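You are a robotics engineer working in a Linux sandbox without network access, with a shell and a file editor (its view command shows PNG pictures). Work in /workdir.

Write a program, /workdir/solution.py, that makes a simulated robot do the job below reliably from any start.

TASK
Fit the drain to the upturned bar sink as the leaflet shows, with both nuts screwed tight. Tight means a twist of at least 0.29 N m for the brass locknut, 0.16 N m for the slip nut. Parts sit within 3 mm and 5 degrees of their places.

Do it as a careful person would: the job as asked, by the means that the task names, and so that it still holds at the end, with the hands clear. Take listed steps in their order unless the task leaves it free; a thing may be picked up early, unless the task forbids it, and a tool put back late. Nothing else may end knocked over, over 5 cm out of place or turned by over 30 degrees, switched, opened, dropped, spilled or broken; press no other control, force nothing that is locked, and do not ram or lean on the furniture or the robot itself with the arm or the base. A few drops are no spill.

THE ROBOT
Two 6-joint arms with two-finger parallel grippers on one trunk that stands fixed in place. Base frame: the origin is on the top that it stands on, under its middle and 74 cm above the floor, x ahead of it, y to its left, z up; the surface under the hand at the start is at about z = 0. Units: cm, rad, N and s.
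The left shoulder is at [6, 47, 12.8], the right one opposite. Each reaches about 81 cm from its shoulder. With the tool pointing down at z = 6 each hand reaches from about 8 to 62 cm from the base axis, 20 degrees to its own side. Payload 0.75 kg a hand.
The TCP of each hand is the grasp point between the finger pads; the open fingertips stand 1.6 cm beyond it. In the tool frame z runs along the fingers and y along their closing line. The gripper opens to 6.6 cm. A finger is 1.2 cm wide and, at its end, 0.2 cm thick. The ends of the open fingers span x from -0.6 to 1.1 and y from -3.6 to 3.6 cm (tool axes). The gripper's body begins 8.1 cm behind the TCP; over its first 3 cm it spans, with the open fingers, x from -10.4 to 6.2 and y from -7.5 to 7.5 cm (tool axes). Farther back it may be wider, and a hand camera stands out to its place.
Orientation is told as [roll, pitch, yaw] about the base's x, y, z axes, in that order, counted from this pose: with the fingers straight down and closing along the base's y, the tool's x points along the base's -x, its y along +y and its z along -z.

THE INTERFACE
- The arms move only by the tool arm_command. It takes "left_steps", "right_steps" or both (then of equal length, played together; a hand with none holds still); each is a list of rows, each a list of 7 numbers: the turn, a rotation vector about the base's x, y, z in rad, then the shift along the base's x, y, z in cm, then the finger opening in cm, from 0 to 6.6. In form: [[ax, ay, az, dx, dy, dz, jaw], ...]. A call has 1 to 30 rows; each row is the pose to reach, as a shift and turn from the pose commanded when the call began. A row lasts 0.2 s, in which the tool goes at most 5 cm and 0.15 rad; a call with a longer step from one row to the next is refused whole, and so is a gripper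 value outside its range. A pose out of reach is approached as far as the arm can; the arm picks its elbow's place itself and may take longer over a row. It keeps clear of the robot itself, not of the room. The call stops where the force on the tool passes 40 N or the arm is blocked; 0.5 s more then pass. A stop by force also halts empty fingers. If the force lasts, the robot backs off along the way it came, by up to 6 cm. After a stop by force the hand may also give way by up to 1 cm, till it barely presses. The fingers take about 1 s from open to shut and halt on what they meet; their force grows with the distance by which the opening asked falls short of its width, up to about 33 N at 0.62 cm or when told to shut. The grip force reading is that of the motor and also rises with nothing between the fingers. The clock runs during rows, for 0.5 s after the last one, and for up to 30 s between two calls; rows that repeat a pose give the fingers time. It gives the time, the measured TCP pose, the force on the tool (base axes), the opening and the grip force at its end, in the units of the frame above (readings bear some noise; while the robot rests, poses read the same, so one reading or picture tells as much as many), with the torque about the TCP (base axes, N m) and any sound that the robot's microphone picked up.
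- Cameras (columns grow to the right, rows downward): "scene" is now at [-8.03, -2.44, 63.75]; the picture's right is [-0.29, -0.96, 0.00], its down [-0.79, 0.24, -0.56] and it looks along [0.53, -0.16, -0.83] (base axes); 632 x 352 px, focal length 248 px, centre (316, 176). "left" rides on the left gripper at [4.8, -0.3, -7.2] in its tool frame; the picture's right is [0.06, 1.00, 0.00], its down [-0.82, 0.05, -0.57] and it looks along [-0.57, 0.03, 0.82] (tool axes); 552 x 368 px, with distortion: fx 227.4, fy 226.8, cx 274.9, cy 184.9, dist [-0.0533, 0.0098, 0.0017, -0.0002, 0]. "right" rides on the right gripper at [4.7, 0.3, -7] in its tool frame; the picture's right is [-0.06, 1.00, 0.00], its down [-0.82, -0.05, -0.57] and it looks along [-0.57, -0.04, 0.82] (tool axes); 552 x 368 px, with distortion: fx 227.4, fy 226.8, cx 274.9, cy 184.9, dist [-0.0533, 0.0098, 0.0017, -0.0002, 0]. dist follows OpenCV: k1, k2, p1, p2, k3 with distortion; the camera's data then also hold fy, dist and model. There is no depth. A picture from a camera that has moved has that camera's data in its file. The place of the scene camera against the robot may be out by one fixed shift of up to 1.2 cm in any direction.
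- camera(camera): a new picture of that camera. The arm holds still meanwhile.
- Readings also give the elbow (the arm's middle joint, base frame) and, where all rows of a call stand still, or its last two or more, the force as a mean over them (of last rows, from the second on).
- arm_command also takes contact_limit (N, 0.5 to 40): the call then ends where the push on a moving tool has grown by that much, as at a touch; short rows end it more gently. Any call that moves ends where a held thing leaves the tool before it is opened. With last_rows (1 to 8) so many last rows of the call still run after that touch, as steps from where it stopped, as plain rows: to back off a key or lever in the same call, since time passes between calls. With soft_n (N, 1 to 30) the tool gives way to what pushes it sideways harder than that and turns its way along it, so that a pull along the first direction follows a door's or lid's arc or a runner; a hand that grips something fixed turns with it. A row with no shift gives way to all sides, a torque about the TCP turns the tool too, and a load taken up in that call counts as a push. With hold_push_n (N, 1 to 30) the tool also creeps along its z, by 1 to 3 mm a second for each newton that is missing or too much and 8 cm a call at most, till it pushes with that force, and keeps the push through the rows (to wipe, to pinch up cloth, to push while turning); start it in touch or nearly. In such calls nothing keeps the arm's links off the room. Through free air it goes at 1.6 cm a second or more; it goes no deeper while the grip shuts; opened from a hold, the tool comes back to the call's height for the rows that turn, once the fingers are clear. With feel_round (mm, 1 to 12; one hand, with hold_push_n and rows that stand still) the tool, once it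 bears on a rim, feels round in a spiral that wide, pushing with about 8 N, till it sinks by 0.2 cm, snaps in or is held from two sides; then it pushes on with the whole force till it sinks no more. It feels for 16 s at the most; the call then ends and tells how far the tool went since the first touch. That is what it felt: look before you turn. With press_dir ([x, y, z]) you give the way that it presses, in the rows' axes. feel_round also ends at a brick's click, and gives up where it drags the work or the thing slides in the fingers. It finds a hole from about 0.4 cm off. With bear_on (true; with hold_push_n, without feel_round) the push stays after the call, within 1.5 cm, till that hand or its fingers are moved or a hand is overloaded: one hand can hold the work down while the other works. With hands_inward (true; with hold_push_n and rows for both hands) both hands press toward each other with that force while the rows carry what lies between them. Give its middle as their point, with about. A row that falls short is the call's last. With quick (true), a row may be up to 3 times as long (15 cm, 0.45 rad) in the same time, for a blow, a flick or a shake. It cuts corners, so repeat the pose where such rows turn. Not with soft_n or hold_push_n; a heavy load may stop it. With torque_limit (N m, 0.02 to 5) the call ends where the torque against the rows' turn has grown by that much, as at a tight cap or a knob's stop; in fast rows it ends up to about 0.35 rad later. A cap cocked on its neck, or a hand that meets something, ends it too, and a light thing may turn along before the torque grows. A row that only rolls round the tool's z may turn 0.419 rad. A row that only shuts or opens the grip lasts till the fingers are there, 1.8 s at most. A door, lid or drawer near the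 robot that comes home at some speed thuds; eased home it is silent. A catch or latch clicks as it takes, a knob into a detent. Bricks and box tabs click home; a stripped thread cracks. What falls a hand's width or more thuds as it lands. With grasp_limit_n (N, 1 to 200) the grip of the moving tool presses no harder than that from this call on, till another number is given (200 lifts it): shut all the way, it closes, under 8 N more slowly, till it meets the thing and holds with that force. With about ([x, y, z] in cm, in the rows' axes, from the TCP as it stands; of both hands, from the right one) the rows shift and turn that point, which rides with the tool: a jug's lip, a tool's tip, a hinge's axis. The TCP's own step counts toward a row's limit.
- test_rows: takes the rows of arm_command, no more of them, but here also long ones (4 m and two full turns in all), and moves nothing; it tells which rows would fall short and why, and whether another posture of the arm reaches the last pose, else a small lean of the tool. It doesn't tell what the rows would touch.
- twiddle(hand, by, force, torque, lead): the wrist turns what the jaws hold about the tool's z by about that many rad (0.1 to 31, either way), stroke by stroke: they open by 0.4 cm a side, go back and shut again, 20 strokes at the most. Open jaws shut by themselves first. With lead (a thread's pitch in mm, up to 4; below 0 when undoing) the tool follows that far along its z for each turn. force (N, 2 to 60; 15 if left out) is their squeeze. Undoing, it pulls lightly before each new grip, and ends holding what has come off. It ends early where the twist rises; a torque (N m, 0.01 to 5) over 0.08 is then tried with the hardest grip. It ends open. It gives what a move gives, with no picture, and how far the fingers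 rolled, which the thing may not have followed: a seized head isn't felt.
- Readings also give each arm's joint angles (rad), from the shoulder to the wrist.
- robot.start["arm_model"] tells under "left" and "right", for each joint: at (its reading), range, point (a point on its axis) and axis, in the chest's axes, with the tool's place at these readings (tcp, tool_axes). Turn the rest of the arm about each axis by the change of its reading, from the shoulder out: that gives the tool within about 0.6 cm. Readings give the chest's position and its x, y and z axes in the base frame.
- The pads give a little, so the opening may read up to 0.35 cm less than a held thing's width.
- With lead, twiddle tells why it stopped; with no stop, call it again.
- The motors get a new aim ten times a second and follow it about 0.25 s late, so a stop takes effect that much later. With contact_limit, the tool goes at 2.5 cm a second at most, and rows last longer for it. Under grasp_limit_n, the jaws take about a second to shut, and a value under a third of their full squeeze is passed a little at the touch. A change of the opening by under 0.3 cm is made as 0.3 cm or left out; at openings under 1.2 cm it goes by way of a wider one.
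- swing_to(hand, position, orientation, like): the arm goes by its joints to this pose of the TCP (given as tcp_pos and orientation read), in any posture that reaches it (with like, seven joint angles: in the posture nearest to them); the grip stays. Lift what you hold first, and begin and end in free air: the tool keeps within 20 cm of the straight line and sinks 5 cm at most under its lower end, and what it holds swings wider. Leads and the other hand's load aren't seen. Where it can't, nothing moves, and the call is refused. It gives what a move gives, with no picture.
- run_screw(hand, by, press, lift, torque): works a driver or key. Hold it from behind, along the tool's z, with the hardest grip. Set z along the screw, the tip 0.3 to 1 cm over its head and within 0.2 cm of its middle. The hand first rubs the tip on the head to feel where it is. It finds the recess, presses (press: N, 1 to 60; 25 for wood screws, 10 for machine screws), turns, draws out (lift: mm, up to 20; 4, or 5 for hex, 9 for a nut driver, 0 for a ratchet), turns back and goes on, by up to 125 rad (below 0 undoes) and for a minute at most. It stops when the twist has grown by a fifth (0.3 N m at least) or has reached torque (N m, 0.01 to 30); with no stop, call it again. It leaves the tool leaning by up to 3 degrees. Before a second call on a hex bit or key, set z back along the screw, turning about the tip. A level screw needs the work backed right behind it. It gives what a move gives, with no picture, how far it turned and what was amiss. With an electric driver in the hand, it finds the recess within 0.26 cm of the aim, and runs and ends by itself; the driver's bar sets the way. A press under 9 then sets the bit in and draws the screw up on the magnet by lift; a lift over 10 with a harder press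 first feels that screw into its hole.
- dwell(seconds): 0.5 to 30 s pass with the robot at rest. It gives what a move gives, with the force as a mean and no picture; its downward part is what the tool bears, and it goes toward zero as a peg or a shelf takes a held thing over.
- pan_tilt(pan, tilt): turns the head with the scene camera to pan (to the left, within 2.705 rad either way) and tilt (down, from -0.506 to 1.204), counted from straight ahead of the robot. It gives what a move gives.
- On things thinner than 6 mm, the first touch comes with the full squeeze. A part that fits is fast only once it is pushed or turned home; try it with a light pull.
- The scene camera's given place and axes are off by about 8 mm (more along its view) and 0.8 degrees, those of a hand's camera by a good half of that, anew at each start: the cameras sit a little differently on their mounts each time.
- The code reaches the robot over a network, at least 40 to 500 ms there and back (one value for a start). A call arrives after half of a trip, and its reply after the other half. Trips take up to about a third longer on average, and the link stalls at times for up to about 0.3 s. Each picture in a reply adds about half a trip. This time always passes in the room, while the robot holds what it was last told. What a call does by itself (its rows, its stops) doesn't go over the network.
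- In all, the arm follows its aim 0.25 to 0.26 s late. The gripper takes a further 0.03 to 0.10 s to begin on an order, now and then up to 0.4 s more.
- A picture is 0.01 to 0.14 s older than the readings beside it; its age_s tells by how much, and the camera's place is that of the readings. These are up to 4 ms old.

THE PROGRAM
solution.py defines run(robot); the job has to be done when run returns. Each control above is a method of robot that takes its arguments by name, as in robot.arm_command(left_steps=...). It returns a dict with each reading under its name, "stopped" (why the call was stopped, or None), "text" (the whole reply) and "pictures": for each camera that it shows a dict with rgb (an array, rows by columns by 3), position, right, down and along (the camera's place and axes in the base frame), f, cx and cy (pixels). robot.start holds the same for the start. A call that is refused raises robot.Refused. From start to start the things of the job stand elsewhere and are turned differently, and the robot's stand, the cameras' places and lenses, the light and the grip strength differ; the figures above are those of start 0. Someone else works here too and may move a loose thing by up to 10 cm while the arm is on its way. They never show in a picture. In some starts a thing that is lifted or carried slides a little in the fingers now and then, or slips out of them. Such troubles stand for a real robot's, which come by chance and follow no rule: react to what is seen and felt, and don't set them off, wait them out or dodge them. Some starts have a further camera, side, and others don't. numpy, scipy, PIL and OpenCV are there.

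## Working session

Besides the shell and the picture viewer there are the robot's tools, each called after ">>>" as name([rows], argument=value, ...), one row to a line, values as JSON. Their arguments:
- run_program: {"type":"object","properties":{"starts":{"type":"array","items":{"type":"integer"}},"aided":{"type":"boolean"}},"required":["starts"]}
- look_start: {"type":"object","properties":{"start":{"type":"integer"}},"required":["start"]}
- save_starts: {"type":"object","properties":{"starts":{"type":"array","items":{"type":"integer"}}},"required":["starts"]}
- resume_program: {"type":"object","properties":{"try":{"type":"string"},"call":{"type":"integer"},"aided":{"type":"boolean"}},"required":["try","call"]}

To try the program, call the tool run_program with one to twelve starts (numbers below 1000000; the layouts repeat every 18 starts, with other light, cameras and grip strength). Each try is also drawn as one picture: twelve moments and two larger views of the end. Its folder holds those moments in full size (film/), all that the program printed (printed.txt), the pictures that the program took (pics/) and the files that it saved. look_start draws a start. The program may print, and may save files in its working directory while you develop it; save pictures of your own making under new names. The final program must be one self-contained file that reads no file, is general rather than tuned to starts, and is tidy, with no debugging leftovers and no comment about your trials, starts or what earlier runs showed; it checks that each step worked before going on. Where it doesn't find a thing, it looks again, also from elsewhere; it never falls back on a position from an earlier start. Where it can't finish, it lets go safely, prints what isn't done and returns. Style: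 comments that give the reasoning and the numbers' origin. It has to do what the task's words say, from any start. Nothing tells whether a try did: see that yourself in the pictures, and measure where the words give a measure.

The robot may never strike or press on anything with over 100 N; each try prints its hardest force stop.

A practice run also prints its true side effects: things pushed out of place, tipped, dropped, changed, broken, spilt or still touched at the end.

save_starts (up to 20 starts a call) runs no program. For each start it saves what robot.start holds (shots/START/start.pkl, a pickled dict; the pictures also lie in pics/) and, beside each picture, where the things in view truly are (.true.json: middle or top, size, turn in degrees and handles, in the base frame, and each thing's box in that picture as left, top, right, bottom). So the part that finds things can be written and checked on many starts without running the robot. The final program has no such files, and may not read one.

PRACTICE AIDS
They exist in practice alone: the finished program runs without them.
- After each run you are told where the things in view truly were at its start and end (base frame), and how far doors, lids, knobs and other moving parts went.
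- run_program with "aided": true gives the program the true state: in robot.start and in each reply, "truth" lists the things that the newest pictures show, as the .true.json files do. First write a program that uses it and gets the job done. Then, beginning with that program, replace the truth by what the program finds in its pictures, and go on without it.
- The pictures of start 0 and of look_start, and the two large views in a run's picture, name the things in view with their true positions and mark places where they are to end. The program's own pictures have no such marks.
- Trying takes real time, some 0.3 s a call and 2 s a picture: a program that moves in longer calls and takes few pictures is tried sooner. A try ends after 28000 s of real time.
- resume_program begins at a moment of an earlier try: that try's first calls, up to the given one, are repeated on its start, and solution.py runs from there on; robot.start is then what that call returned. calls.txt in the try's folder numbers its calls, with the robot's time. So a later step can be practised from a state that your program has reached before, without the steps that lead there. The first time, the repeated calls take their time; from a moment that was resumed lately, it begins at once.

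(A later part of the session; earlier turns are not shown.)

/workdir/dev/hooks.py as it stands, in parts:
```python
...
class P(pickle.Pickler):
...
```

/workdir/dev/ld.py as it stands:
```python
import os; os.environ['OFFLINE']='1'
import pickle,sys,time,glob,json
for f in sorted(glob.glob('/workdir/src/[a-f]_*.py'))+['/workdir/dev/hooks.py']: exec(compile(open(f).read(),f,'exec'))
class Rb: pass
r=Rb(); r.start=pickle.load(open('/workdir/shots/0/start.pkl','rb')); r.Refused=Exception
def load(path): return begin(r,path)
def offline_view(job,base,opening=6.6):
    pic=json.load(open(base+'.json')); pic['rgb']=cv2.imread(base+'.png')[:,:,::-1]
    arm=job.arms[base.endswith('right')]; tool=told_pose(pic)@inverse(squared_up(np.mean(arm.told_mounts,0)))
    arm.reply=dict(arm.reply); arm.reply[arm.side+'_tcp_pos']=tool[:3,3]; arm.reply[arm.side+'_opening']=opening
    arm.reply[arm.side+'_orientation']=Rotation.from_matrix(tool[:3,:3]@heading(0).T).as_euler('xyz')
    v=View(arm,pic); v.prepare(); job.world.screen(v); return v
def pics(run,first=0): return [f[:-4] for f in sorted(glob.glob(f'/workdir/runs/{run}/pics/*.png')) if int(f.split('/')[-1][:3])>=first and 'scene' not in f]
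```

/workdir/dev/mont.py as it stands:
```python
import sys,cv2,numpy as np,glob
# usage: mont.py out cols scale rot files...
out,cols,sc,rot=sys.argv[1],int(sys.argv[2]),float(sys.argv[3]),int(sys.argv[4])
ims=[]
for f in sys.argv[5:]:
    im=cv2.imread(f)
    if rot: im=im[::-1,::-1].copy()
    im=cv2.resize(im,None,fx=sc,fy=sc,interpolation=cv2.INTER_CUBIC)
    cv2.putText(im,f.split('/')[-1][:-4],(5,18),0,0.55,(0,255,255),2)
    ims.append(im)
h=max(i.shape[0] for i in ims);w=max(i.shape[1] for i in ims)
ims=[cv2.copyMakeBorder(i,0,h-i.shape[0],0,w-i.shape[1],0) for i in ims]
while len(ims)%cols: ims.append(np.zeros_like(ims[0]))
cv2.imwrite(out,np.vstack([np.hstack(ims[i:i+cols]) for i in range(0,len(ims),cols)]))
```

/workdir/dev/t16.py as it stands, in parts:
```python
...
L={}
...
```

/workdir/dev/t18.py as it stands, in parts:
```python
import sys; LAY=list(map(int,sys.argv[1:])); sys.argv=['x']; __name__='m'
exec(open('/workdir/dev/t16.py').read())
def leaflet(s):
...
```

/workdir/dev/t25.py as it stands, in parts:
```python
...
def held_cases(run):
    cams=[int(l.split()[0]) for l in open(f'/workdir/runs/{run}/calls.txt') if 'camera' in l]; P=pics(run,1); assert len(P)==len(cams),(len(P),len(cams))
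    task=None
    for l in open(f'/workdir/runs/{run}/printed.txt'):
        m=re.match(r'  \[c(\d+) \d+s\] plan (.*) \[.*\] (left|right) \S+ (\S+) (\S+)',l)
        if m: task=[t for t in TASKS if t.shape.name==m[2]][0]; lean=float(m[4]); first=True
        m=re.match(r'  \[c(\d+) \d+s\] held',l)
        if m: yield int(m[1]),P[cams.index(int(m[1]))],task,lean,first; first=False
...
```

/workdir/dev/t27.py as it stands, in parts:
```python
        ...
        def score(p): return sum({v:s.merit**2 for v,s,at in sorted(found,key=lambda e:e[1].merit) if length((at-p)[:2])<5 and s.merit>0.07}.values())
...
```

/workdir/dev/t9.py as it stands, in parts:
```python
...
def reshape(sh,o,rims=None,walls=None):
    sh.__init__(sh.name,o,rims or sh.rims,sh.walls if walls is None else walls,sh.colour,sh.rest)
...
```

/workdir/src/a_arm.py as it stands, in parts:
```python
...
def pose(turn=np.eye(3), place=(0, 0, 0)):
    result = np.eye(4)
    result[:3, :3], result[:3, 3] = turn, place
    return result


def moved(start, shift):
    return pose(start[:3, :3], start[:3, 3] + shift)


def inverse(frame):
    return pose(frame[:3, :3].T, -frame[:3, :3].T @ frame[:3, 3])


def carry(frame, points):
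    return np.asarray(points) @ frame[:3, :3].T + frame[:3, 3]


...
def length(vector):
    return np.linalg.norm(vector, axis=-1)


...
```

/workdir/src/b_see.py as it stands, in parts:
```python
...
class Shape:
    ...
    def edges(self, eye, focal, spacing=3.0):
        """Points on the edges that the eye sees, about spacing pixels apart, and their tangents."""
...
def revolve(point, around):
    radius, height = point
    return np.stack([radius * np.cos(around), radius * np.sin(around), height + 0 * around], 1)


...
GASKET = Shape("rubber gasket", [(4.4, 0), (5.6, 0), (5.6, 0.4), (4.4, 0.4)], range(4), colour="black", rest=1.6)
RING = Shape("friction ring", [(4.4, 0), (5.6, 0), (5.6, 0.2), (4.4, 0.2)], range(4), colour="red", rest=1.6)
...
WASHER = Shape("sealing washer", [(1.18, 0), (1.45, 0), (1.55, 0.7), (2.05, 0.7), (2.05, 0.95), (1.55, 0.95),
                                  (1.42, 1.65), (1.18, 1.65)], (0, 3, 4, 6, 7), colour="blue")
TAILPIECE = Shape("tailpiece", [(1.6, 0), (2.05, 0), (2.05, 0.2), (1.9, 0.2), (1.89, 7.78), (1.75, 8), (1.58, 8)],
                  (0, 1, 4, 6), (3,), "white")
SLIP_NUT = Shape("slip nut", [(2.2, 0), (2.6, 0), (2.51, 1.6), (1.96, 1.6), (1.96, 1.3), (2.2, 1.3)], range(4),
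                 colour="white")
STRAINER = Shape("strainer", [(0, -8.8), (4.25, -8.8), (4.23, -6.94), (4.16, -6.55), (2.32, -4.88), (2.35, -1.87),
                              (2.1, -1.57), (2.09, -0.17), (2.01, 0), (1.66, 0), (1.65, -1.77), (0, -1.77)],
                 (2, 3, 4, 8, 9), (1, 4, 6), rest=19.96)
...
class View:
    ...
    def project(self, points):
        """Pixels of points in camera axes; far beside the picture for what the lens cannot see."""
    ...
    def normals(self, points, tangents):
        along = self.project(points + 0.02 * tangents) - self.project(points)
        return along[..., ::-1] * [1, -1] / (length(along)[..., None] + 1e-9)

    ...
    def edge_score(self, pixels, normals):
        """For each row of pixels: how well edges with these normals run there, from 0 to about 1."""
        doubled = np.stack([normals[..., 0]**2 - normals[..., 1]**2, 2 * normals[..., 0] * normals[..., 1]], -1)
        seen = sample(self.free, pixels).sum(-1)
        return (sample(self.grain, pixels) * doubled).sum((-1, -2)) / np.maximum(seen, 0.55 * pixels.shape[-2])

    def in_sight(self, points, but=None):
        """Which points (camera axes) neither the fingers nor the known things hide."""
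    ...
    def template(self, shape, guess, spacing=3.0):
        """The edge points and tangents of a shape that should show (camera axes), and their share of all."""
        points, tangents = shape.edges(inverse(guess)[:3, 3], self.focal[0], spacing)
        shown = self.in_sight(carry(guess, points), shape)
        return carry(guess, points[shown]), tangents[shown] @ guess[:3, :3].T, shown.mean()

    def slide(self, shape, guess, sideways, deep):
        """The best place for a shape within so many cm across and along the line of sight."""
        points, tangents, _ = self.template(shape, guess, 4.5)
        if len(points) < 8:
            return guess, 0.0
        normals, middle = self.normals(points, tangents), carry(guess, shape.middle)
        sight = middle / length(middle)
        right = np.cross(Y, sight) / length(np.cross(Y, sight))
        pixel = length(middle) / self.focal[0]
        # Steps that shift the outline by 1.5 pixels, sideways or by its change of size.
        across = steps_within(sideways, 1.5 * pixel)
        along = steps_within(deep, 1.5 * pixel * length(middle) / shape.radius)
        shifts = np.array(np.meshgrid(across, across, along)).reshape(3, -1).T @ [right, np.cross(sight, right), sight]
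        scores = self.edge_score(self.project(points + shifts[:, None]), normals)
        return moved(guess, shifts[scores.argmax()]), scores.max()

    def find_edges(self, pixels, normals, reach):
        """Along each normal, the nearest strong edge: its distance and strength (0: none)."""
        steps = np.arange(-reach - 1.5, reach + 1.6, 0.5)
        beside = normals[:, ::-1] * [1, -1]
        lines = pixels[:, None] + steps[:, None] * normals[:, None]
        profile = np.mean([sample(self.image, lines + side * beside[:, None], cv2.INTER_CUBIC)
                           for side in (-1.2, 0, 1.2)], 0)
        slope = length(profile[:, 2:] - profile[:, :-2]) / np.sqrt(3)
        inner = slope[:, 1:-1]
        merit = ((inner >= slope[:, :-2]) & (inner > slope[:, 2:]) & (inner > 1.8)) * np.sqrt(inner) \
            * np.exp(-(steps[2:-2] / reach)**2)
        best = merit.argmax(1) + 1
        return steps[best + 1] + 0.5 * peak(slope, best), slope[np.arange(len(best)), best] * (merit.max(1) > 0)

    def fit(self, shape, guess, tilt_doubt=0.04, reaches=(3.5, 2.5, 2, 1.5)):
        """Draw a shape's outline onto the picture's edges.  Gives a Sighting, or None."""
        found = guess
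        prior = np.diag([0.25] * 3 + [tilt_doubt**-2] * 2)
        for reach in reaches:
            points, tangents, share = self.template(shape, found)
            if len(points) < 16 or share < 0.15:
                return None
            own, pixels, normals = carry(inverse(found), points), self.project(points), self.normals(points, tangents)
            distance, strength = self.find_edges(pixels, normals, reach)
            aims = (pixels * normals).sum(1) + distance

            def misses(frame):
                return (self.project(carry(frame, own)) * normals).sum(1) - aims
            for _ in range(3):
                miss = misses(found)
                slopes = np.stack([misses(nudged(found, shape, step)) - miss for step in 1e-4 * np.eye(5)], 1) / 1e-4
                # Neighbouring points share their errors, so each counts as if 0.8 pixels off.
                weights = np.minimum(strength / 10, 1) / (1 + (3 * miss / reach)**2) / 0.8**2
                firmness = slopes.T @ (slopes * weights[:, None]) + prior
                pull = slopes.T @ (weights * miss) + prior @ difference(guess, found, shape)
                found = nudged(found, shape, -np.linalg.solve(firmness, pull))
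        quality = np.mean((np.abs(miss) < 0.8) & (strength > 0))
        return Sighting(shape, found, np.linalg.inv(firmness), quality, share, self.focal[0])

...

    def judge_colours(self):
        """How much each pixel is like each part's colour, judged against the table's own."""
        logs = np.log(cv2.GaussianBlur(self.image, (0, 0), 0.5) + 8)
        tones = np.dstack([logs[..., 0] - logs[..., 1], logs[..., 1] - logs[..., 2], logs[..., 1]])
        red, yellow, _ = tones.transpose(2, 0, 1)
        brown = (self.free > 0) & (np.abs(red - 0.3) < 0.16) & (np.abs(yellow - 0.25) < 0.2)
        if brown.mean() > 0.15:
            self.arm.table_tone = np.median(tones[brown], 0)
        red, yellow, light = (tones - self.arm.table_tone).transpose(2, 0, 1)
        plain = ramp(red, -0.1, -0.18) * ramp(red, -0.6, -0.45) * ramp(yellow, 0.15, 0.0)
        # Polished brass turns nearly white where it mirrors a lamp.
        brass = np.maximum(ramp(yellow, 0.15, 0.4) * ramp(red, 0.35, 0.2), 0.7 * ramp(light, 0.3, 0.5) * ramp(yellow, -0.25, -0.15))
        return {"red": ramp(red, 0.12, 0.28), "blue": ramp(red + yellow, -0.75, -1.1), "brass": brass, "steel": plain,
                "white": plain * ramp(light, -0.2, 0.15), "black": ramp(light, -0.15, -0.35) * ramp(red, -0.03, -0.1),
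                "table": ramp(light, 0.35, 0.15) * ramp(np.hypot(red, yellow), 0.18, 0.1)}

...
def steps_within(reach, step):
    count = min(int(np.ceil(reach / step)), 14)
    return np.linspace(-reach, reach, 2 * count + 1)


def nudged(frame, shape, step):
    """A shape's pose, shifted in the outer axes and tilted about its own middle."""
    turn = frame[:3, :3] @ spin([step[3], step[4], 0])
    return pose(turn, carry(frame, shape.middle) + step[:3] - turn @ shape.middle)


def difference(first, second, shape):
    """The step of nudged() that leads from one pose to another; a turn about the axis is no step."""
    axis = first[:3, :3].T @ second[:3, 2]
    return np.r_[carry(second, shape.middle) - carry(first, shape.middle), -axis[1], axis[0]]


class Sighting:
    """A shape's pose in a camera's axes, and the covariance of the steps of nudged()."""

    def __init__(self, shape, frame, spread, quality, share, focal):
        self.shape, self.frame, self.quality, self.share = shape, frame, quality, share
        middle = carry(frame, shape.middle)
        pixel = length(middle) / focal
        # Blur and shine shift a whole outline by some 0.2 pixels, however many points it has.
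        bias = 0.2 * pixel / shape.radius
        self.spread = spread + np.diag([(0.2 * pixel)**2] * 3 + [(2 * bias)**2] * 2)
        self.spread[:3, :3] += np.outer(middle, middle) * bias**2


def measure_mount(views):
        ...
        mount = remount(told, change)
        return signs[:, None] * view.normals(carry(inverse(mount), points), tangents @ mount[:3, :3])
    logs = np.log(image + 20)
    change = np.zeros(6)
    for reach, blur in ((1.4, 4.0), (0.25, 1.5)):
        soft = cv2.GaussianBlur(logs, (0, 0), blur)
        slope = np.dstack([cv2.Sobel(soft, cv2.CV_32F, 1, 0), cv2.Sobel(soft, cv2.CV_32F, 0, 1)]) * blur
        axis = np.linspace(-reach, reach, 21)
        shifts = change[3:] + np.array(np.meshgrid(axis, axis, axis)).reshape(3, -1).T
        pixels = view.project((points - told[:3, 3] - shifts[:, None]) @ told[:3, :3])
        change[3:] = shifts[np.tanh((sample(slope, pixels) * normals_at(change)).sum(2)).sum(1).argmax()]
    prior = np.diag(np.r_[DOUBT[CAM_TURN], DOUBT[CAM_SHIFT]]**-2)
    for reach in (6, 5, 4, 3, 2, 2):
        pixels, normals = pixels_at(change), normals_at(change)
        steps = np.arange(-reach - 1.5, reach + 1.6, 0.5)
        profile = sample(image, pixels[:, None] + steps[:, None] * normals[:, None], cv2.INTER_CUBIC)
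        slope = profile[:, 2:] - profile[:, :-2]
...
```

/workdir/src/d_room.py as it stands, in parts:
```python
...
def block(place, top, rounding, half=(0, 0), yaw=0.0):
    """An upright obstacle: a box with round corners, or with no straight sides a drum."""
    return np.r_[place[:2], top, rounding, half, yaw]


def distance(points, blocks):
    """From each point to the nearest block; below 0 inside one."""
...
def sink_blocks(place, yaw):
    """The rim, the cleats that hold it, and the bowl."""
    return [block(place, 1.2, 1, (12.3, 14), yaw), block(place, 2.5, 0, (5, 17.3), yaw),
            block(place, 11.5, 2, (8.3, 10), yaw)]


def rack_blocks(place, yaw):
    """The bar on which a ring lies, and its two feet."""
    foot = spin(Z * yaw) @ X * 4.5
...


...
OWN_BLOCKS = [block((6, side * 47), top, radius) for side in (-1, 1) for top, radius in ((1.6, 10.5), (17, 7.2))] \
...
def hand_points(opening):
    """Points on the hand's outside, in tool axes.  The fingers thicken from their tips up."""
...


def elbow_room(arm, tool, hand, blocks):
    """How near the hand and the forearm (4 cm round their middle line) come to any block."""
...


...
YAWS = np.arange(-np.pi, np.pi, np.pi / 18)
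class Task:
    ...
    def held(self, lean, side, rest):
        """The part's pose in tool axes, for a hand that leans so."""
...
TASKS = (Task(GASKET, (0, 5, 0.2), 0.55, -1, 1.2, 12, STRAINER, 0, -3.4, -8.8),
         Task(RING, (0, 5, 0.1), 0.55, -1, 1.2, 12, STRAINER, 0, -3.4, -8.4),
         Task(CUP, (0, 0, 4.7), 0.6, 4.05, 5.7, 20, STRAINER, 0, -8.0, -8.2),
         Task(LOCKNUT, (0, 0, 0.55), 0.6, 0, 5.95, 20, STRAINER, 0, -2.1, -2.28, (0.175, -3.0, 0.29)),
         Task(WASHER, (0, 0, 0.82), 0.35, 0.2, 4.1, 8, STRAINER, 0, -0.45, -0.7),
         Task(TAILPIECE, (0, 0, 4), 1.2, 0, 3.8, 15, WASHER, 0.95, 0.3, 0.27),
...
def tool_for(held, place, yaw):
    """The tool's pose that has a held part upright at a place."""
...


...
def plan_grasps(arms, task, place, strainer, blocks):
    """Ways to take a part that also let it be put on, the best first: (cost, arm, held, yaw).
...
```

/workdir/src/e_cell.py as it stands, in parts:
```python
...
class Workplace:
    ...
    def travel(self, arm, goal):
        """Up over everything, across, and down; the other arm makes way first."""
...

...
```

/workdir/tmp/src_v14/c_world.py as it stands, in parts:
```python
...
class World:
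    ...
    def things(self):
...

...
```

```bash
cd /workdir; python3 - <<'E'
p='src/b_see.py'; s=open(p).read()
old=s[s.index("    def slide(self, shape, guess, sideways, deep):"):s.index("    def find_edges(")]
new='''    def best_shift(self, shape, guess, shifts):
        """The shift (camera axes) that lays a shape's outline best on the edges.  Gives the pose and its score."""
        points, tangents, _ = self.template(shape, guess, 4.5)
        if len(points) < 8:
            return guess, 0.0
        scores = self.edge_score(self.project(points + shifts[:, None]), self.normals(points, tangents))
        return moved(guess, shifts[scores.argmax()]), scores.max()

    def slide(self, shape, guess, sideways, deep):
        """The best place for a shape within so many cm across and along the line of sight."""
        middle = carry(guess, shape.middle)
        sight = middle / length(middle)
        right = np.cross(Y, sight) / length(np.cross(Y, sight))
        # Steps that shift the outline by 1.5 pixels, sideways or by its change of size.
        step = 1.5 * length(middle) / self.focal[0]
        across, along = steps_within(sideways, step), steps_within(deep, step * length(middle) / shape.radius)
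        return self.best_shift(shape, guess, lattice(across, across, along) @ [right, np.cross(sight, right), sight])

'''
s=s.replace(old,new)
s=s.replace('''    def fit(self, shape, guess, tilt_doubt=0.04, reaches=(3.5, 2.5, 2, 1.5)):
        """Draw a shape's outline onto the picture's edges.  Gives a Sighting, or None."""
        found = guess
        prior = np.diag([0.25] * 3 + [tilt_doubt**-2] * 2)
        for reach in reaches:
''','''    def fit(self, shape, guess, tilt_doubt=0.04, shift_doubt=2 * np.eye(3)):
        """Draw a shape's outline onto the picture's edges.  Gives a Sighting, or None.

        The doubts tell how far the guess may be off: about the shape's x and y, and along three directions.
        """
        found = guess
        prior = np.linalg.inv(block_diag(shift_doubt @ shift_doubt.T, np.eye(2) * np.square(tilt_doubt)))
        for reach in (3.5, 2.5, 2, 1.5):
''')
s=s.replace('''    def judge_colours(self):''','''    def find_held(self, shape, held):
        """A part between the jaws: it can slide along the pads and swivel about their closing line, but no more."""
        to_camera = inverse(self.arm.mount)
        guess, own = to_camera @ held, to_camera[:3, :3]
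        shifts = lattice(steps_within(1.2, 0.08), 0, steps_within(1.2, 0.08)) @ own.T

        def fitted(start):
            return self.fit(shape, start, (0.02, 0.04), own * [0.5, 0.06, 0.5])

        def credit(sighting):
            # Of two outlines that fit about as well, the one that has moved less is the likelier.
            return sighting.quality - 0.07 * travel(guess, sighting.frame, shape) if sighting else 0
        best = fitted(guess)
        for swivel in (0, 0.12, -0.12, 0.25, -0.25):
            start = self.best_shift(shape, nudged(guess, shape, np.r_[0, 0, 0, 0, swivel]), shifts)[0]
            best = max(best, fitted(start), key=credit)
            if credit(best) > 0.65:
                break
        return best if credit(best) > 0.45 else None

    def judge_colours(self):''')
s=s.replace('''def nudged(frame, shape, step):''','''def lattice(*axes):
    return np.reshape(np.meshgrid(*axes), (len(axes), -1)).T


def nudged(frame, shape, step):''')
s=s.replace('''class Sighting:''','''def travel(first, second, shape):
    """How far a shape's points move from one pose to another, at the most."""
    step = difference(first, second, shape)
    return length(step[:3]) + length(step[3:]) * max(shape.radius, shape.top / 2)


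class Sighting:''')
s=s.replace("shifts = change[3:] + np.array(np.meshgrid(axis, axis, axis)).reshape(3, -1).T","shifts = change[3:] + lattice(axis, axis, axis)")
s=s.replace("travel(guess, sighting.frame, shape)","stray(guess, sighting.frame, shape)").replace("def travel(first","def stray(first")
open(p,'w').write(s)
E
cat > dev/t30.py <<'E'
__name__='m'
exec(open('/workdir/dev/t25.py').read())
os.makedirs('tmp/held',exist_ok=True)
for run in sys.argv[2:]:
    job=load(run+'/ck_0.pkl')
    for c,b,task,lean,first in held_cases(run):
        if task.shape.name not in sys.argv[1] and sys.argv[1]!='all': continue
        sh=task.shape
        v=offline_view(job,b,task.width-0.15); v.blockers=[e for e in v.blockers if e[0] is STRAINER]; M=v.arm.mount
        if sh is SLIP_NUT: v.blockers.append((TAILPIECE,inverse(v.camera)@pose(place=job.strainer+0.27*Z)))
        if first:
            opts=[task.held(lean,s,sh.rest) for s in (-1,1)]
            fs=[v.find_held(sh,h) for h in opts]; k=max((0,1),key=lambda k: fs[k].quality if fs[k] else 0); grip=held=opts[k]
        a=v.find_held(sh,nudged(grip,sh,difference(grip,held,sh)*[1,0,1,0,1]))
        if a is None: print(run[-2:],c,sh.name,'None'); continue
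        d=difference(held,M@a.frame,sh); st=stray(held,M@a.frame,sh); held=M@a.frame
        if st>(0.5 if first else 0.25) or a.quality<0.6:
            print(run[-2:],c,sh.name[-6:],'first' if first else '     ','q %.2f sh %.2f'%(a.quality,a.share),d.round(2),difference(grip,held,sh).round(2),flush=True)
            im=v.image[:,:,::-1].astype(np.uint8).copy(); im=cv2.resize(im,None,fx=1.5,fy=1.5)
            for u in v.project(v.template(sh,a.frame,5)[0]): cv2.circle(im,tuple(int(x) for x in np.round((u+.5)*1.5-.5)),1,(0,255,0),-1)
            cv2.imwrite('tmp/held/%s_%d.jpg'%(run[-2:],c),im[::-1,::-1])
E
(python3 dev/t30.py all 017_start50 017_start36 017_start37 017_start38 017_start40 017_start41 017_start43 > tmp/a.txt &  python3 dev/t30.py all 017_start45 017_start48 017_start49 017_start51 016_start20 016_start26 016_start35 016_start39 > tmp/b.txt; wait); cat tmp/a.txt tmp/b.txt
```

```text
50 100 gasket       q 0.59 sh 0.39 [-0.    0.01  0.   -0.   -0.  ] [-0.06  0.   -0.12  0.   -0.02]
50 111 gasket       q 0.59 sh 0.39 [ 0. -0.  0.  0. -0.] [-0.06  0.   -0.11  0.   -0.02]
50 122 gasket       q 0.66 sh 0.34 [-0.04 -0.   -0.19  0.04 -0.  ] [-0.11  0.   -0.3   0.05 -0.02]
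37 78 gasket       q 0.60 sh 0.46 [ 0.02  0.02 -0.03  0.   -0.02] [ 0.22  0.04 -0.12  0.01 -0.03]
37 81 gasket       q 0.60 sh 0.47 [-0.   -0.01  0.02  0.    0.01] [ 0.21  0.04 -0.1   0.01 -0.02]
38 88 gasket       q 0.59 sh 0.47 [ 0.   -0.01  0.05 -0.01  0.01] [ 0.02 -0.01 -0.    0.   -0.01]
40 171 re cup       q 0.93 sh 0.46 [ 0.02 -0.    0.27 -0.   -0.  ] [ 0.01  0.01  0.18  0.   -0.  ]
40 387 ip nut       q 0.80 sh 0.91 [ 0.07  0.    0.4   0.01 -0.  ] [0.2  0.02 0.4  0.   0.  ]
40 396 ip nut       q 0.87 sh 0.92 [ 0.09  0.    0.51 -0.   -0.  ] [ 0.29  0.02  0.91 -0.   -0.  ]
40 413 ip nut       q 0.81 sh 0.46 [ 0.04 -0.02  0.15 -0.05  0.01] [ 0.33  0.    1.06 -0.05  0.01]
41 75 gasket first q 0.77 sh 0.38 [ 0.13 -0.01 -0.34  0.02 -0.02] [ 0.13 -0.01 -0.34  0.02 -0.02]
41 77 gasket       q 0.71 sh 0.39 [0.06 0.06 0.28 0.01 0.05] [ 0.2   0.05 -0.05  0.03  0.02]
41 81 gasket       q 0.63 sh 0.39 [-0.03 -0.06 -0.25 -0.02 -0.05] [ 0.17 -0.   -0.3   0.01 -0.02]
41 329 lpiece first q 0.86 sh 0.56 [ 0.01 -0.02  0.99  0.   -0.01] [ 0.01 -0.02  0.99  0.   -0.01]
43 127 re cup       q 0.92 sh 0.83 [0.33 0.01 0.56 0.   0.03] [0.23 0.02 0.51 0.   0.02]
48 137 n ring       q 0.70 sh 0.16 [ 0.25 -0.05  0.38  0.04  0.12] [ 0.39 -0.02  0.38  0.02  0.1 ]
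49 82 gasket       q 0.72 sh 0.45 [-0.03 -0.    0.53 -0.02 -0.01] [ 0.04 -0.01  0.35 -0.02 -0.01]
49 113 n ring       q 0.84 sh 0.44 [ 0.05 -0.02  0.26 -0.02 -0.04] [ 0.38 -0.01  0.27 -0.02 -0.05]
49 145 re cup       q 0.84 sh 0.80 [ 0.02  0.01  0.44  0.01 -0.01] [-0.    0.02  0.42 -0.   -0.01]
49 342 lpiece       q 0.77 sh 0.72 [-0.04  0.02  0.38  0.    0.01] [ 0.22  0.01 -0.04  0.    0.  ]
49 380 slip nut None
51 73 gasket first q 0.91 sh 0.32 [ 0.27  0.02 -0.32 -0.03 -0.02] [ 0.27  0.02 -0.32 -0.03 -0.02]
51 203 ocknut       q 0.88 sh 0.90 [ 0.15  0.    0.34 -0.    0.04] [ 0.1   0.02  0.32 -0.    0.04]
51 316 washer       q 0.95 sh 0.86 [ 0.07 -0.01  0.27  0.    0.07] [-0.1   0.02  0.18 -0.    0.05]
51 367 ip nut first q 0.84 sh 0.92 [-0.5   0.01  0.17  0.   -0.  ] [-0.5   0.01  0.17  0.   -0.  ]
20 79 gasket first q 0.77 sh 0.40 [-0.23 -0.03 -0.24  0.03 -0.02] [-0.23 -0.03 -0.24  0.03 -0.02]
26 183 ocknut       q 0.74 sh 0.91 [-0.02 -0.    0.06 -0.04 -0.09] [ 0.01  0.02  0.11  0.01 -0.07]
26 200 ocknut       q 0.90 sh 0.73 [-0.23 -0.01  0.05  0.04 -0.04] [-0.21  0.01  0.14  0.   -0.1 ]
```

```bash
cd /workdir; grep -n "find_held\|def stray\|def lattice\|def best_shift\|def vacant" src/*.py; ls tmp/held | tr '\n' ' '; python3 dev/mont.py tmp/m.png 3 0.62 0 tmp/held/48_137.jpg tmp/held/41_77.jpg tmp/held/41_81.jpg tmp/held/26_183.jpg tmp/held/40_413.jpg tmp/held/49_342.jpg
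```

```text
src/b_see.py:216:    def best_shift(self, shape, guess, shifts):
src/b_see.py:299:    def find_held(self, shape, held):
src/b_see.py:379:def lattice(*axes):
src/b_see.py:395:def stray(first, second, shape):
src/e_cell.py:103:    def vacant(self, shape, place):
20_79.jpg 26_183.jpg 26_200.jpg 37_78.jpg 37_81.jpg 38_88.jpg 40_171.jpg 40_387.jpg 40_396.jpg 40_413.jpg 41_329.jpg 41_75.jpg 41_77.jpg 41_81.jpg 43_127.jpg 48_137.jpg 49_113.jpg 49_145.jpg 49_342.jpg 49_82.jpg 50_100.jpg 50_111.jpg 50_122.jpg 51_203.jpg 51_316.jpg 51_367.jpg 51_73.jpg 
```

View /workdir/tmp/m.png

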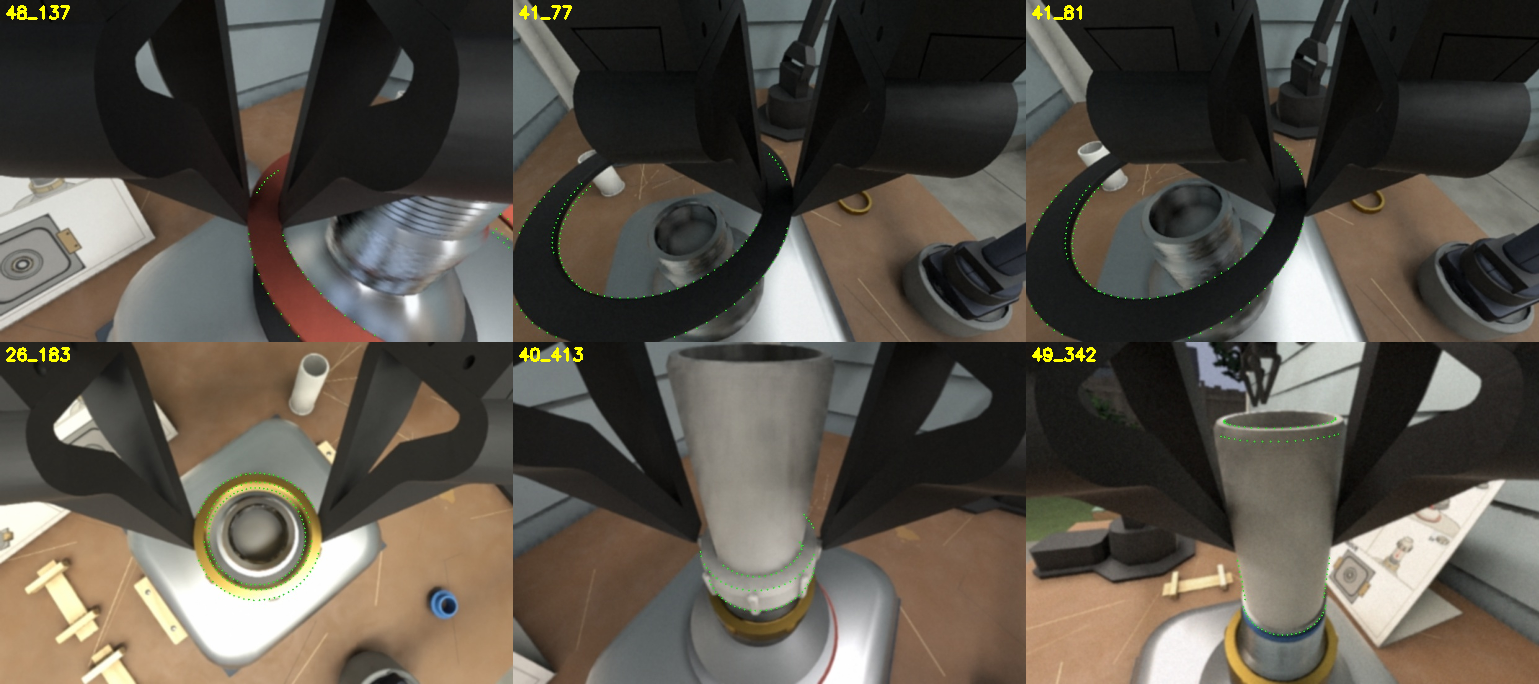

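```bash
cd /workdir; cat > dev/t31.py <<'E'
__name__='m'
exec(open('/workdir/dev/t27.py').read())
job=load('017_start38/ck_4s.pkl'); S=job.strainer; W=job.world.things[WASHER].place; print(S,W)
ims=[]
for k,b in enumerate(pics('017_start38',1)[:28]):
    v=offline_view(job,b); c=inverse(v.camera)
    if not v.in_sight(carry(c,[W+Z*0.8]))[0]: continue
    u=v.project(carry(c,W)).astype(int); x0,y0=np.clip(u-[80,60],0,[552-160,368-120])
    im=cv2.resize(v.image[y0:y0+120,x0:x0+160,::-1].astype(np.uint8),None,fx=4,fy=4,interpolation=cv2.INTER_CUBIC)
    g=lattice(np.arange(5,45,0.1),np.arange(-22,0,0.1))
    for bl,col in zip(sink_blocks(S,0),((0,255,0),(0,0,255),(255,0,0))):
        pts=np.c_[g,np.full(len(g),-50.)]; pts=pts[np.abs(distance(pts,[bl]))<0.04][::3]; pts[:,2]=bl[2]
        for p in v.project(carry(c,pts)): cv2.circle(im,tuple(((p-[x0,y0]+.5)*4).astype(int)),1,col,-1)
    ims.append(im)
print(len(ims)); ims=(ims+[ims[0]*0]*4)[:4]; cv2.imwrite('tmp/m.png',np.vstack([np.hstack(ims[:2]),np.hstack(ims[2:])]))
E
python3 dev/t31.py
```

```text
[22.298  0.086 19.974] [ 30.466 -16.995   0.013]
6
```

View /workdir/tmp/m.png

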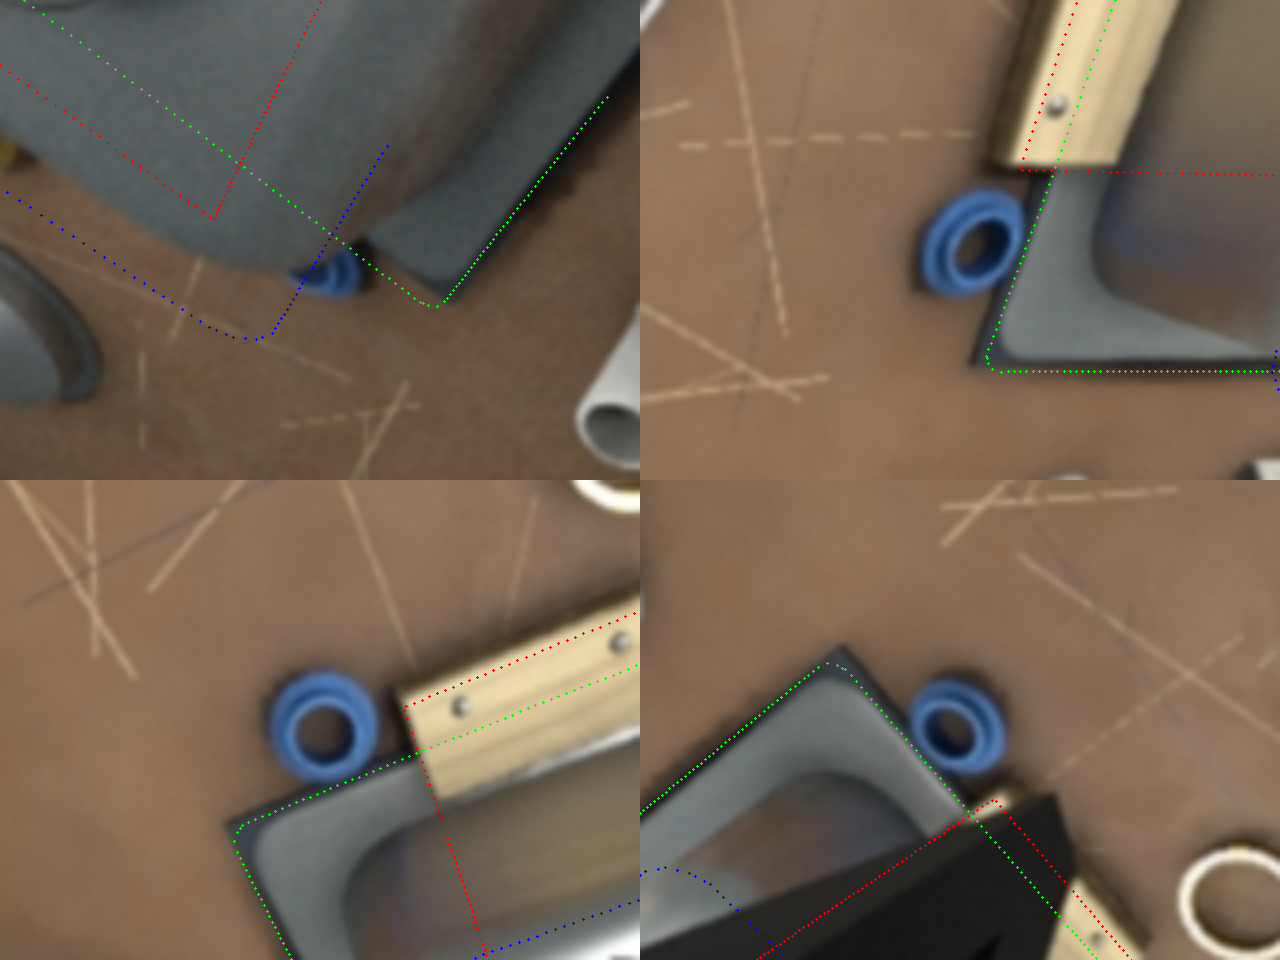

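```bash
cd /workdir; cat > dev/t32.py <<'E'
__name__='m'
exec(open('/workdir/dev/t27.py').read())
from scipy.optimize import least_squares
job=load('017_start38/ck_4s.pkl'); S=job.strainer; W=job.world.things[WASHER].place
V=[]
for k,b in enumerate(pics('017_start38',1)[:28]):
    v=offline_view(job,b); c=inverse(v.camera)
    if not v.in_sight(carry(c,[W+Z*0.8]))[0]: continue
    u=v.project(carry(c,W)).astype(int); o=np.clip(u-[80,60],0,[552-160,368-120]); V.append((v,c,o))
O=[(0,0),(640,0),(0,480),(640,480)]
for n,pts in {'mat corner':{0:(447,297),1:(975,363),2:(228,825),3:(843,648)},'cleat top corner':{1:(1010,163),2:(403,700),3:(1003,788)},'cleat inner':{1:(1117,162),2:(440,798)},'screw':{1:(1057,106),2:(461,707)},'steel corner':{0:(440,284),1:(1005,352),2:(255,837),3:(838,678)}}.items():
    f=lambda p: np.concatenate([V[k][0].project(carry(V[k][1],p))-((np.subtract(u,O[k])+.5)/4-.5+V[k][2]) for k,u in pts.items()])
    s=least_squares(f,W); print(n,s.x-S*[1,1,0],s.fun)
print(W-S*[1,1,0])
ims=[]
for v,c,o in V[4:]+V[1:2]: ims.append(cv2.resize(v.image[o[1]:o[1]+120,o[0]:o[0]+160,::-1].astype(np.uint8),None,fx=3,fy=3,interpolation=cv2.INTER_CUBIC))
cv2.imwrite('tmp/m.png',np.hstack(ims))
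E
python3 dev/t32.py
```

```text
mat corner [ 13.329 -14.735   0.112] [ 0.354  0.422 -0.557  0.096  0.262  0.082  0.022  0.737]
cleat top corner [  4.96  -17.109   1.339] [-0.742 -0.012 -0.163  0.306 -0.127  0.874]
cleat inner [  4.72  -13.389   2.395] [-0.231  0.25   0.446  0.093]
screw [  2.97  -16.229   1.851] [-0.117  0.129  0.223  0.047]
steel corner [ 12.602 -13.893   0.544] [-0.663 -0.589 -0.957 -0.3   -0.461  0.911 -0.278  0.051]
[  8.167 -17.081   0.013]
```

```bash
cd /workdir; python3 - <<'E'
p='src/d_room.py'; s=open(p).read()
s=s.replace("""    return [block(place, 1.2, 1, (12.3, 14), yaw), block(place, 2.5, 0, (5, 17.3), yaw),
""","""    return [block(place, 0.6, 0.3, (13.1, 14.5), yaw), block(place, 2.1, 0, (5, 17.3), yaw),
""")
open(p,'w').write(s)
E
cat > dev/t33.py <<'E'
# grasp plans for parts at awkward places
import sys; ARGS=sys.argv[1:]; __name__='m'
exec(open('/workdir/dev/t16.py').read())
rng=np.random.default_rng(int(ARGS[0]))
def setup(s):
    T=dict(L[s]); S=T[GASKET]+[5.4,-27.5,18.36]
    return T,S,OWN_BLOCKS+sink_blocks(S,0)+rack_blocks(T[GASKET],0)+rack_blocks(T[RING],0)+[block(S,20,2.4),block(S,16,5.6)]
def show(s,task,P,T,S,fix):
    later=[t.shape for t in TASKS[TASKS.index(task)+1:]]
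    blocks=fix+[block(p,p[2]+sh.top,sh.radius) for sh,p in T.items() if sh in later]
    gap=distance(np.array([P+Z*0.05]),blocks)[0]-task.shape.radius
    gap=distance(P+Z*0.05+revolve((task.shape.radius,0),YAWS),blocks).min()
    if gap<0.1 or gap>float(ARGS[2]): return False
    t0=time.time(); pl=plan_grasps(arms,task,P,S,blocks)
    if not pl: print(s,task.shape.name,P[:2].round(1),(P-S)[:2].round(1),'gap %.1f NONE'%gap,flush=True); return True
    c,arm,held,yaw=pl[0][:4]; G=tool_for(held,P,yaw)
    print(s,task.shape.name,P[:2].round(1),(P-S)[:2].round(1),'gap %.1f'%gap,arm.side,'cost %.1f lean %.1f room %.2f'%(c,np.arcsin(inverse(held)[0,2]),elbow_room(arm,G,hand_points(task.opening),blocks)),pl[0][4:],'%.0fs'%(time.time()-t0),flush=True); return True
T,S,fix=setup(2); show(2,TASKS[4],T[WASHER],T,S,fix)
n=0
while n<int(ARGS[1]):
    s=rng.integers(18); T,S,fix=setup(s); task=TASKS[rng.integers(2,7)]
    if task.shape not in T: continue
    a=rng.uniform(0,6.28); P=T[task.shape]+rng.uniform(4,10)*np.array([np.cos(a),np.sin(a),0])
    n+=show(s,task,P,T,S,fix)
E
(python3 dev/t33.py 0 25 1.5 > tmp/a.txt & python3 dev/t33.py 1 25 1.5 > tmp/b.txt; wait); cat tmp/a.txt tmp/b.txt
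```

```text
2 sealing washer [ 30.6 -17.2] [  8.2 -17.2] gap 0.3 right cost 5.5 lean 0.5 room 0.38 () 2s
15 tailpiece [ 26.1 -14.5] [ -6.3 -19.5] gap 0.5 right cost 1.1 lean 0.5 room 2.31 () 0s
12 locknut [ 41.8 -23.7] [ 14.4 -18.7] gap 1.1 right cost 0.5 lean -0.1 room 2.52 () 1s
17 pressure cup [ 31.3 -28.7] [  3.9 -23.7] gap 0.9 right cost 0.0 lean 0.1 room 3.72 () 0s
13 locknut [  0.1 -34.6] [-22.3 -39.6] gap 0.3 right cost 1.1 lean -0.4 room 2.47 () 1s
9 sealing washer [ 31.  -20.1] [  3.6 -20.1] gap 0.8 right cost 1.0 lean 0.4 room 1.93 () 1s
7 tailpiece [19.2 -7. ] [ -8.2 -17. ] gap 0.1 right cost 2.0 lean 0.6 room 1.66 () 1s
12 locknut [ 27.3 -26.6] [ -0.1 -21.6] gap 1.4 right cost 0.2 lean -0.1 room 3.39 () 1s
9 pressure cup [47.4 -4.7] [20.  -4.7] gap 1.1 right cost 0.3 lean 0.2 room 2.66 () 1s
12 pressure cup [46.5 -4.2] [19.1  0.8] gap 0.2 left cost 1.9 lean 0.6 room 2.53 () 1s
2 pressure cup [ 22.9 -30.7] [  0.5 -30.7] gap 1.4 right cost 0.2 lean 0.2 room 5.94 () 0s
0 pressure cup [ 39.5 -30.9] [  7.1 -25.9] gap 1.4 right cost 0.1 lean 0.2 room 5.65 () 0s
0 pressure cup [ 44.3 -42.1] [ 11.9 -37.1] gap 1.0 right cost 0.2 lean 0.2 room 2.95 () 0s
0 sealing washer [ 19.1 -45.3] [-13.3 -40.3] gap 0.6 right cost 1.1 lean -0.3 room 1.95 () 1s
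10 slip nut [43.7 32.5] [11.3 32.5] gap 0.4 left cost 1.8 lean 0.5 room 1.62 () 1s
8 tailpiece [ 36.1 -17.9] [  8.7 -17.9] gap 1.0 right cost 1.2 lean 0.2 room 1.98 () 1s
12 locknut [ 34.3 -35. ] [  6.9 -30. ] gap 0.3 right cost 0.2 lean 0.2 room 2.79 () 1s
15 pressure cup [ 55.3 -23.9] [ 22.9 -28.9] gap 0.5 right cost 0.8 lean 0.5 room 3.93 () 0s
11 locknut [ 22. -32.] [-10.4 -27. ] gap 1.0 right cost 0.1 lean 0.2 room 3.14 () 1s
2 slip nut [25.1 33.6] [ 2.7 33.6] gap 0.9 left cost 0.7 lean 0.3 room 2.07 () 1s
17 pressure cup [ 38.4 -25.9] [ 11.  -20.9] gap 0.6 right cost 0.1 lean 0.1 room 3.35 () 0s
12 locknut [ 25.4 -26.5] [ -2.  -21.5] gap 1.2 right cost 0.2 lean -0.1 room 3.21 () 1s
0 pressure cup [ 38.  -40.4] [  5.6 -35.4] gap 1.0 right cost 0.2 lean 0.2 room 3.01 () 0s
13 locknut [ 11.8 -34. ] [-10.6 -39. ] gap 0.8 right cost 1.0 lean -0.4 room 3.07 () 1s
1 pressure cup [41.5 -9.8] [19.1 -9.8] gap 0.2 right cost 0.4 lean 0.1 room 3.16 () 1s
8 pressure cup [ 43.8 -27.4] [ 16.4 -27.4] gap 1.3 right cost 0.3 lean 0.2 room 3.17 () 0s
2 sealing washer [ 30.6 -17.2] [  8.2 -17.2] gap 0.3 right cost 5.5 lean 0.5 room 0.38 () 2s
13 slip nut [18.7 43.2] [-3.7 38.2] gap 0.2 left cost 1.1 lean -0.3 room 2.02 () 1s
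6 pressure cup [ 44.4 -20.4] [ 17.  -20.4] gap 1.3 right cost 0.2 lean 0.2 room 4.81 () 0s
3 sealing washer [17.1 -5.8] [-15.3 -15.8] gap 0.2 right cost 1.2 lean 0.6 room 2.60 () 1s
9 slip nut [17.9 33.5] [-9.5 33.5] gap 0.4 left cost 0.9 lean 0.4 room 2.45 () 1s
13 pressure cup [ 25.6 -27.8] [  3.2 -32.8] gap 1.3 right cost 0.5 lean 0.4 room 4.28 () 0s
12 locknut [ 25.4 -31.4] [ -2.  -26.4] gap 1.1 right cost 0.1 lean 0.0 room 2.99 () 0s
6 sealing washer [ 23.4 -20. ] [ -4. -20.] gap 0.6 right cost 1.0 lean 0.4 room 1.99 () 2s
8 sealing washer [-0.3 -7.2] [-27.7  -7.2] gap 0.3 right cost 2.2 lean -0.5 room 1.73 () 2s
0 slip nut [35.1 27.7] [ 2.7 32.7] gap 0.3 left cost 2.6 lean 0.6 room 1.29 () 0s
15 tailpiece [ 25.2 -13.3] [ -7.2 -18.3] gap 0.4 right cost 1.0 lean 0.5 room 2.40 () 1s
6 pressure cup [46.9 -3.9] [19.5 -3.9] gap 0.6 right cost 0.5 lean 0.2 room 2.26 () 1s
6 locknut [  2.5 -33.6] [-24.9 -33.6] gap 0.4 right cost 0.9 lean -0.4 room 2.63 () 1s
16 slip nut [19.2 47.5] [-13.2  47.5] gap 0.1 left cost 1.9 lean -0.5 room 2.09 () 1s
2 locknut [ 26.  -21.6] [  3.6 -21.6] gap 1.3 right cost 0.7 lean 0.3 room 2.07 () 1s
8 sealing washer [ 10.5 -11.2] [-16.9 -11.2] gap 1.4 right cost 1.5 lean 0.4 room 1.59 () 2s
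15 pressure cup [ 53.8 -28.5] [ 21.4 -33.5] gap 0.1 right cost 0.8 lean 0.5 room 2.82 () 0s
17 locknut [ 20. -49.] [ -7.4 -44. ] gap 0.7 right cost 0.5 lean -0.3 room 2.71 () 1s
13 slip nut [18.5 41.3] [-3.9 36.3] gap 0.7 left cost 1.0 lean -0.3 room 2.13 () 2s
2 pressure cup [ 15.9 -32.9] [ -6.5 -32.9] gap 1.3 right cost 0.6 lean 0.3 room 3.13 () 0s
17 slip nut [29.9 27.7] [ 2.5 32.7] gap 0.2 left cost 2.5 lean 0.5 room 1.20 () 1s
17 sealing washer [ 13.5 -36.4] [-13.9 -31.4] gap 0.4 right cost 1.5 lean -0.4 room 1.63 () 2s
17 slip nut [29.3 29. ] [ 1.9 34. ] gap 1.5 left cost 1.2 lean 0.5 room 2.56 () 0s
15 locknut [ 30.8 -23.7] [ -1.6 -28.7] gap 1.2 right cost 0.5 lean 0.4 room 3.09 () 0s
13 sealing washer [ 16.8 -15.2] [ -5.6 -20.2] gap 0.9 right cost 0.9 lean 0.4 room 2.18 () 1s
17 slip nut [35.2 29.1] [ 7.8 34.1] gap 1.5 left cost 1.3 lean 0.5 room 2.62 () 0s
```

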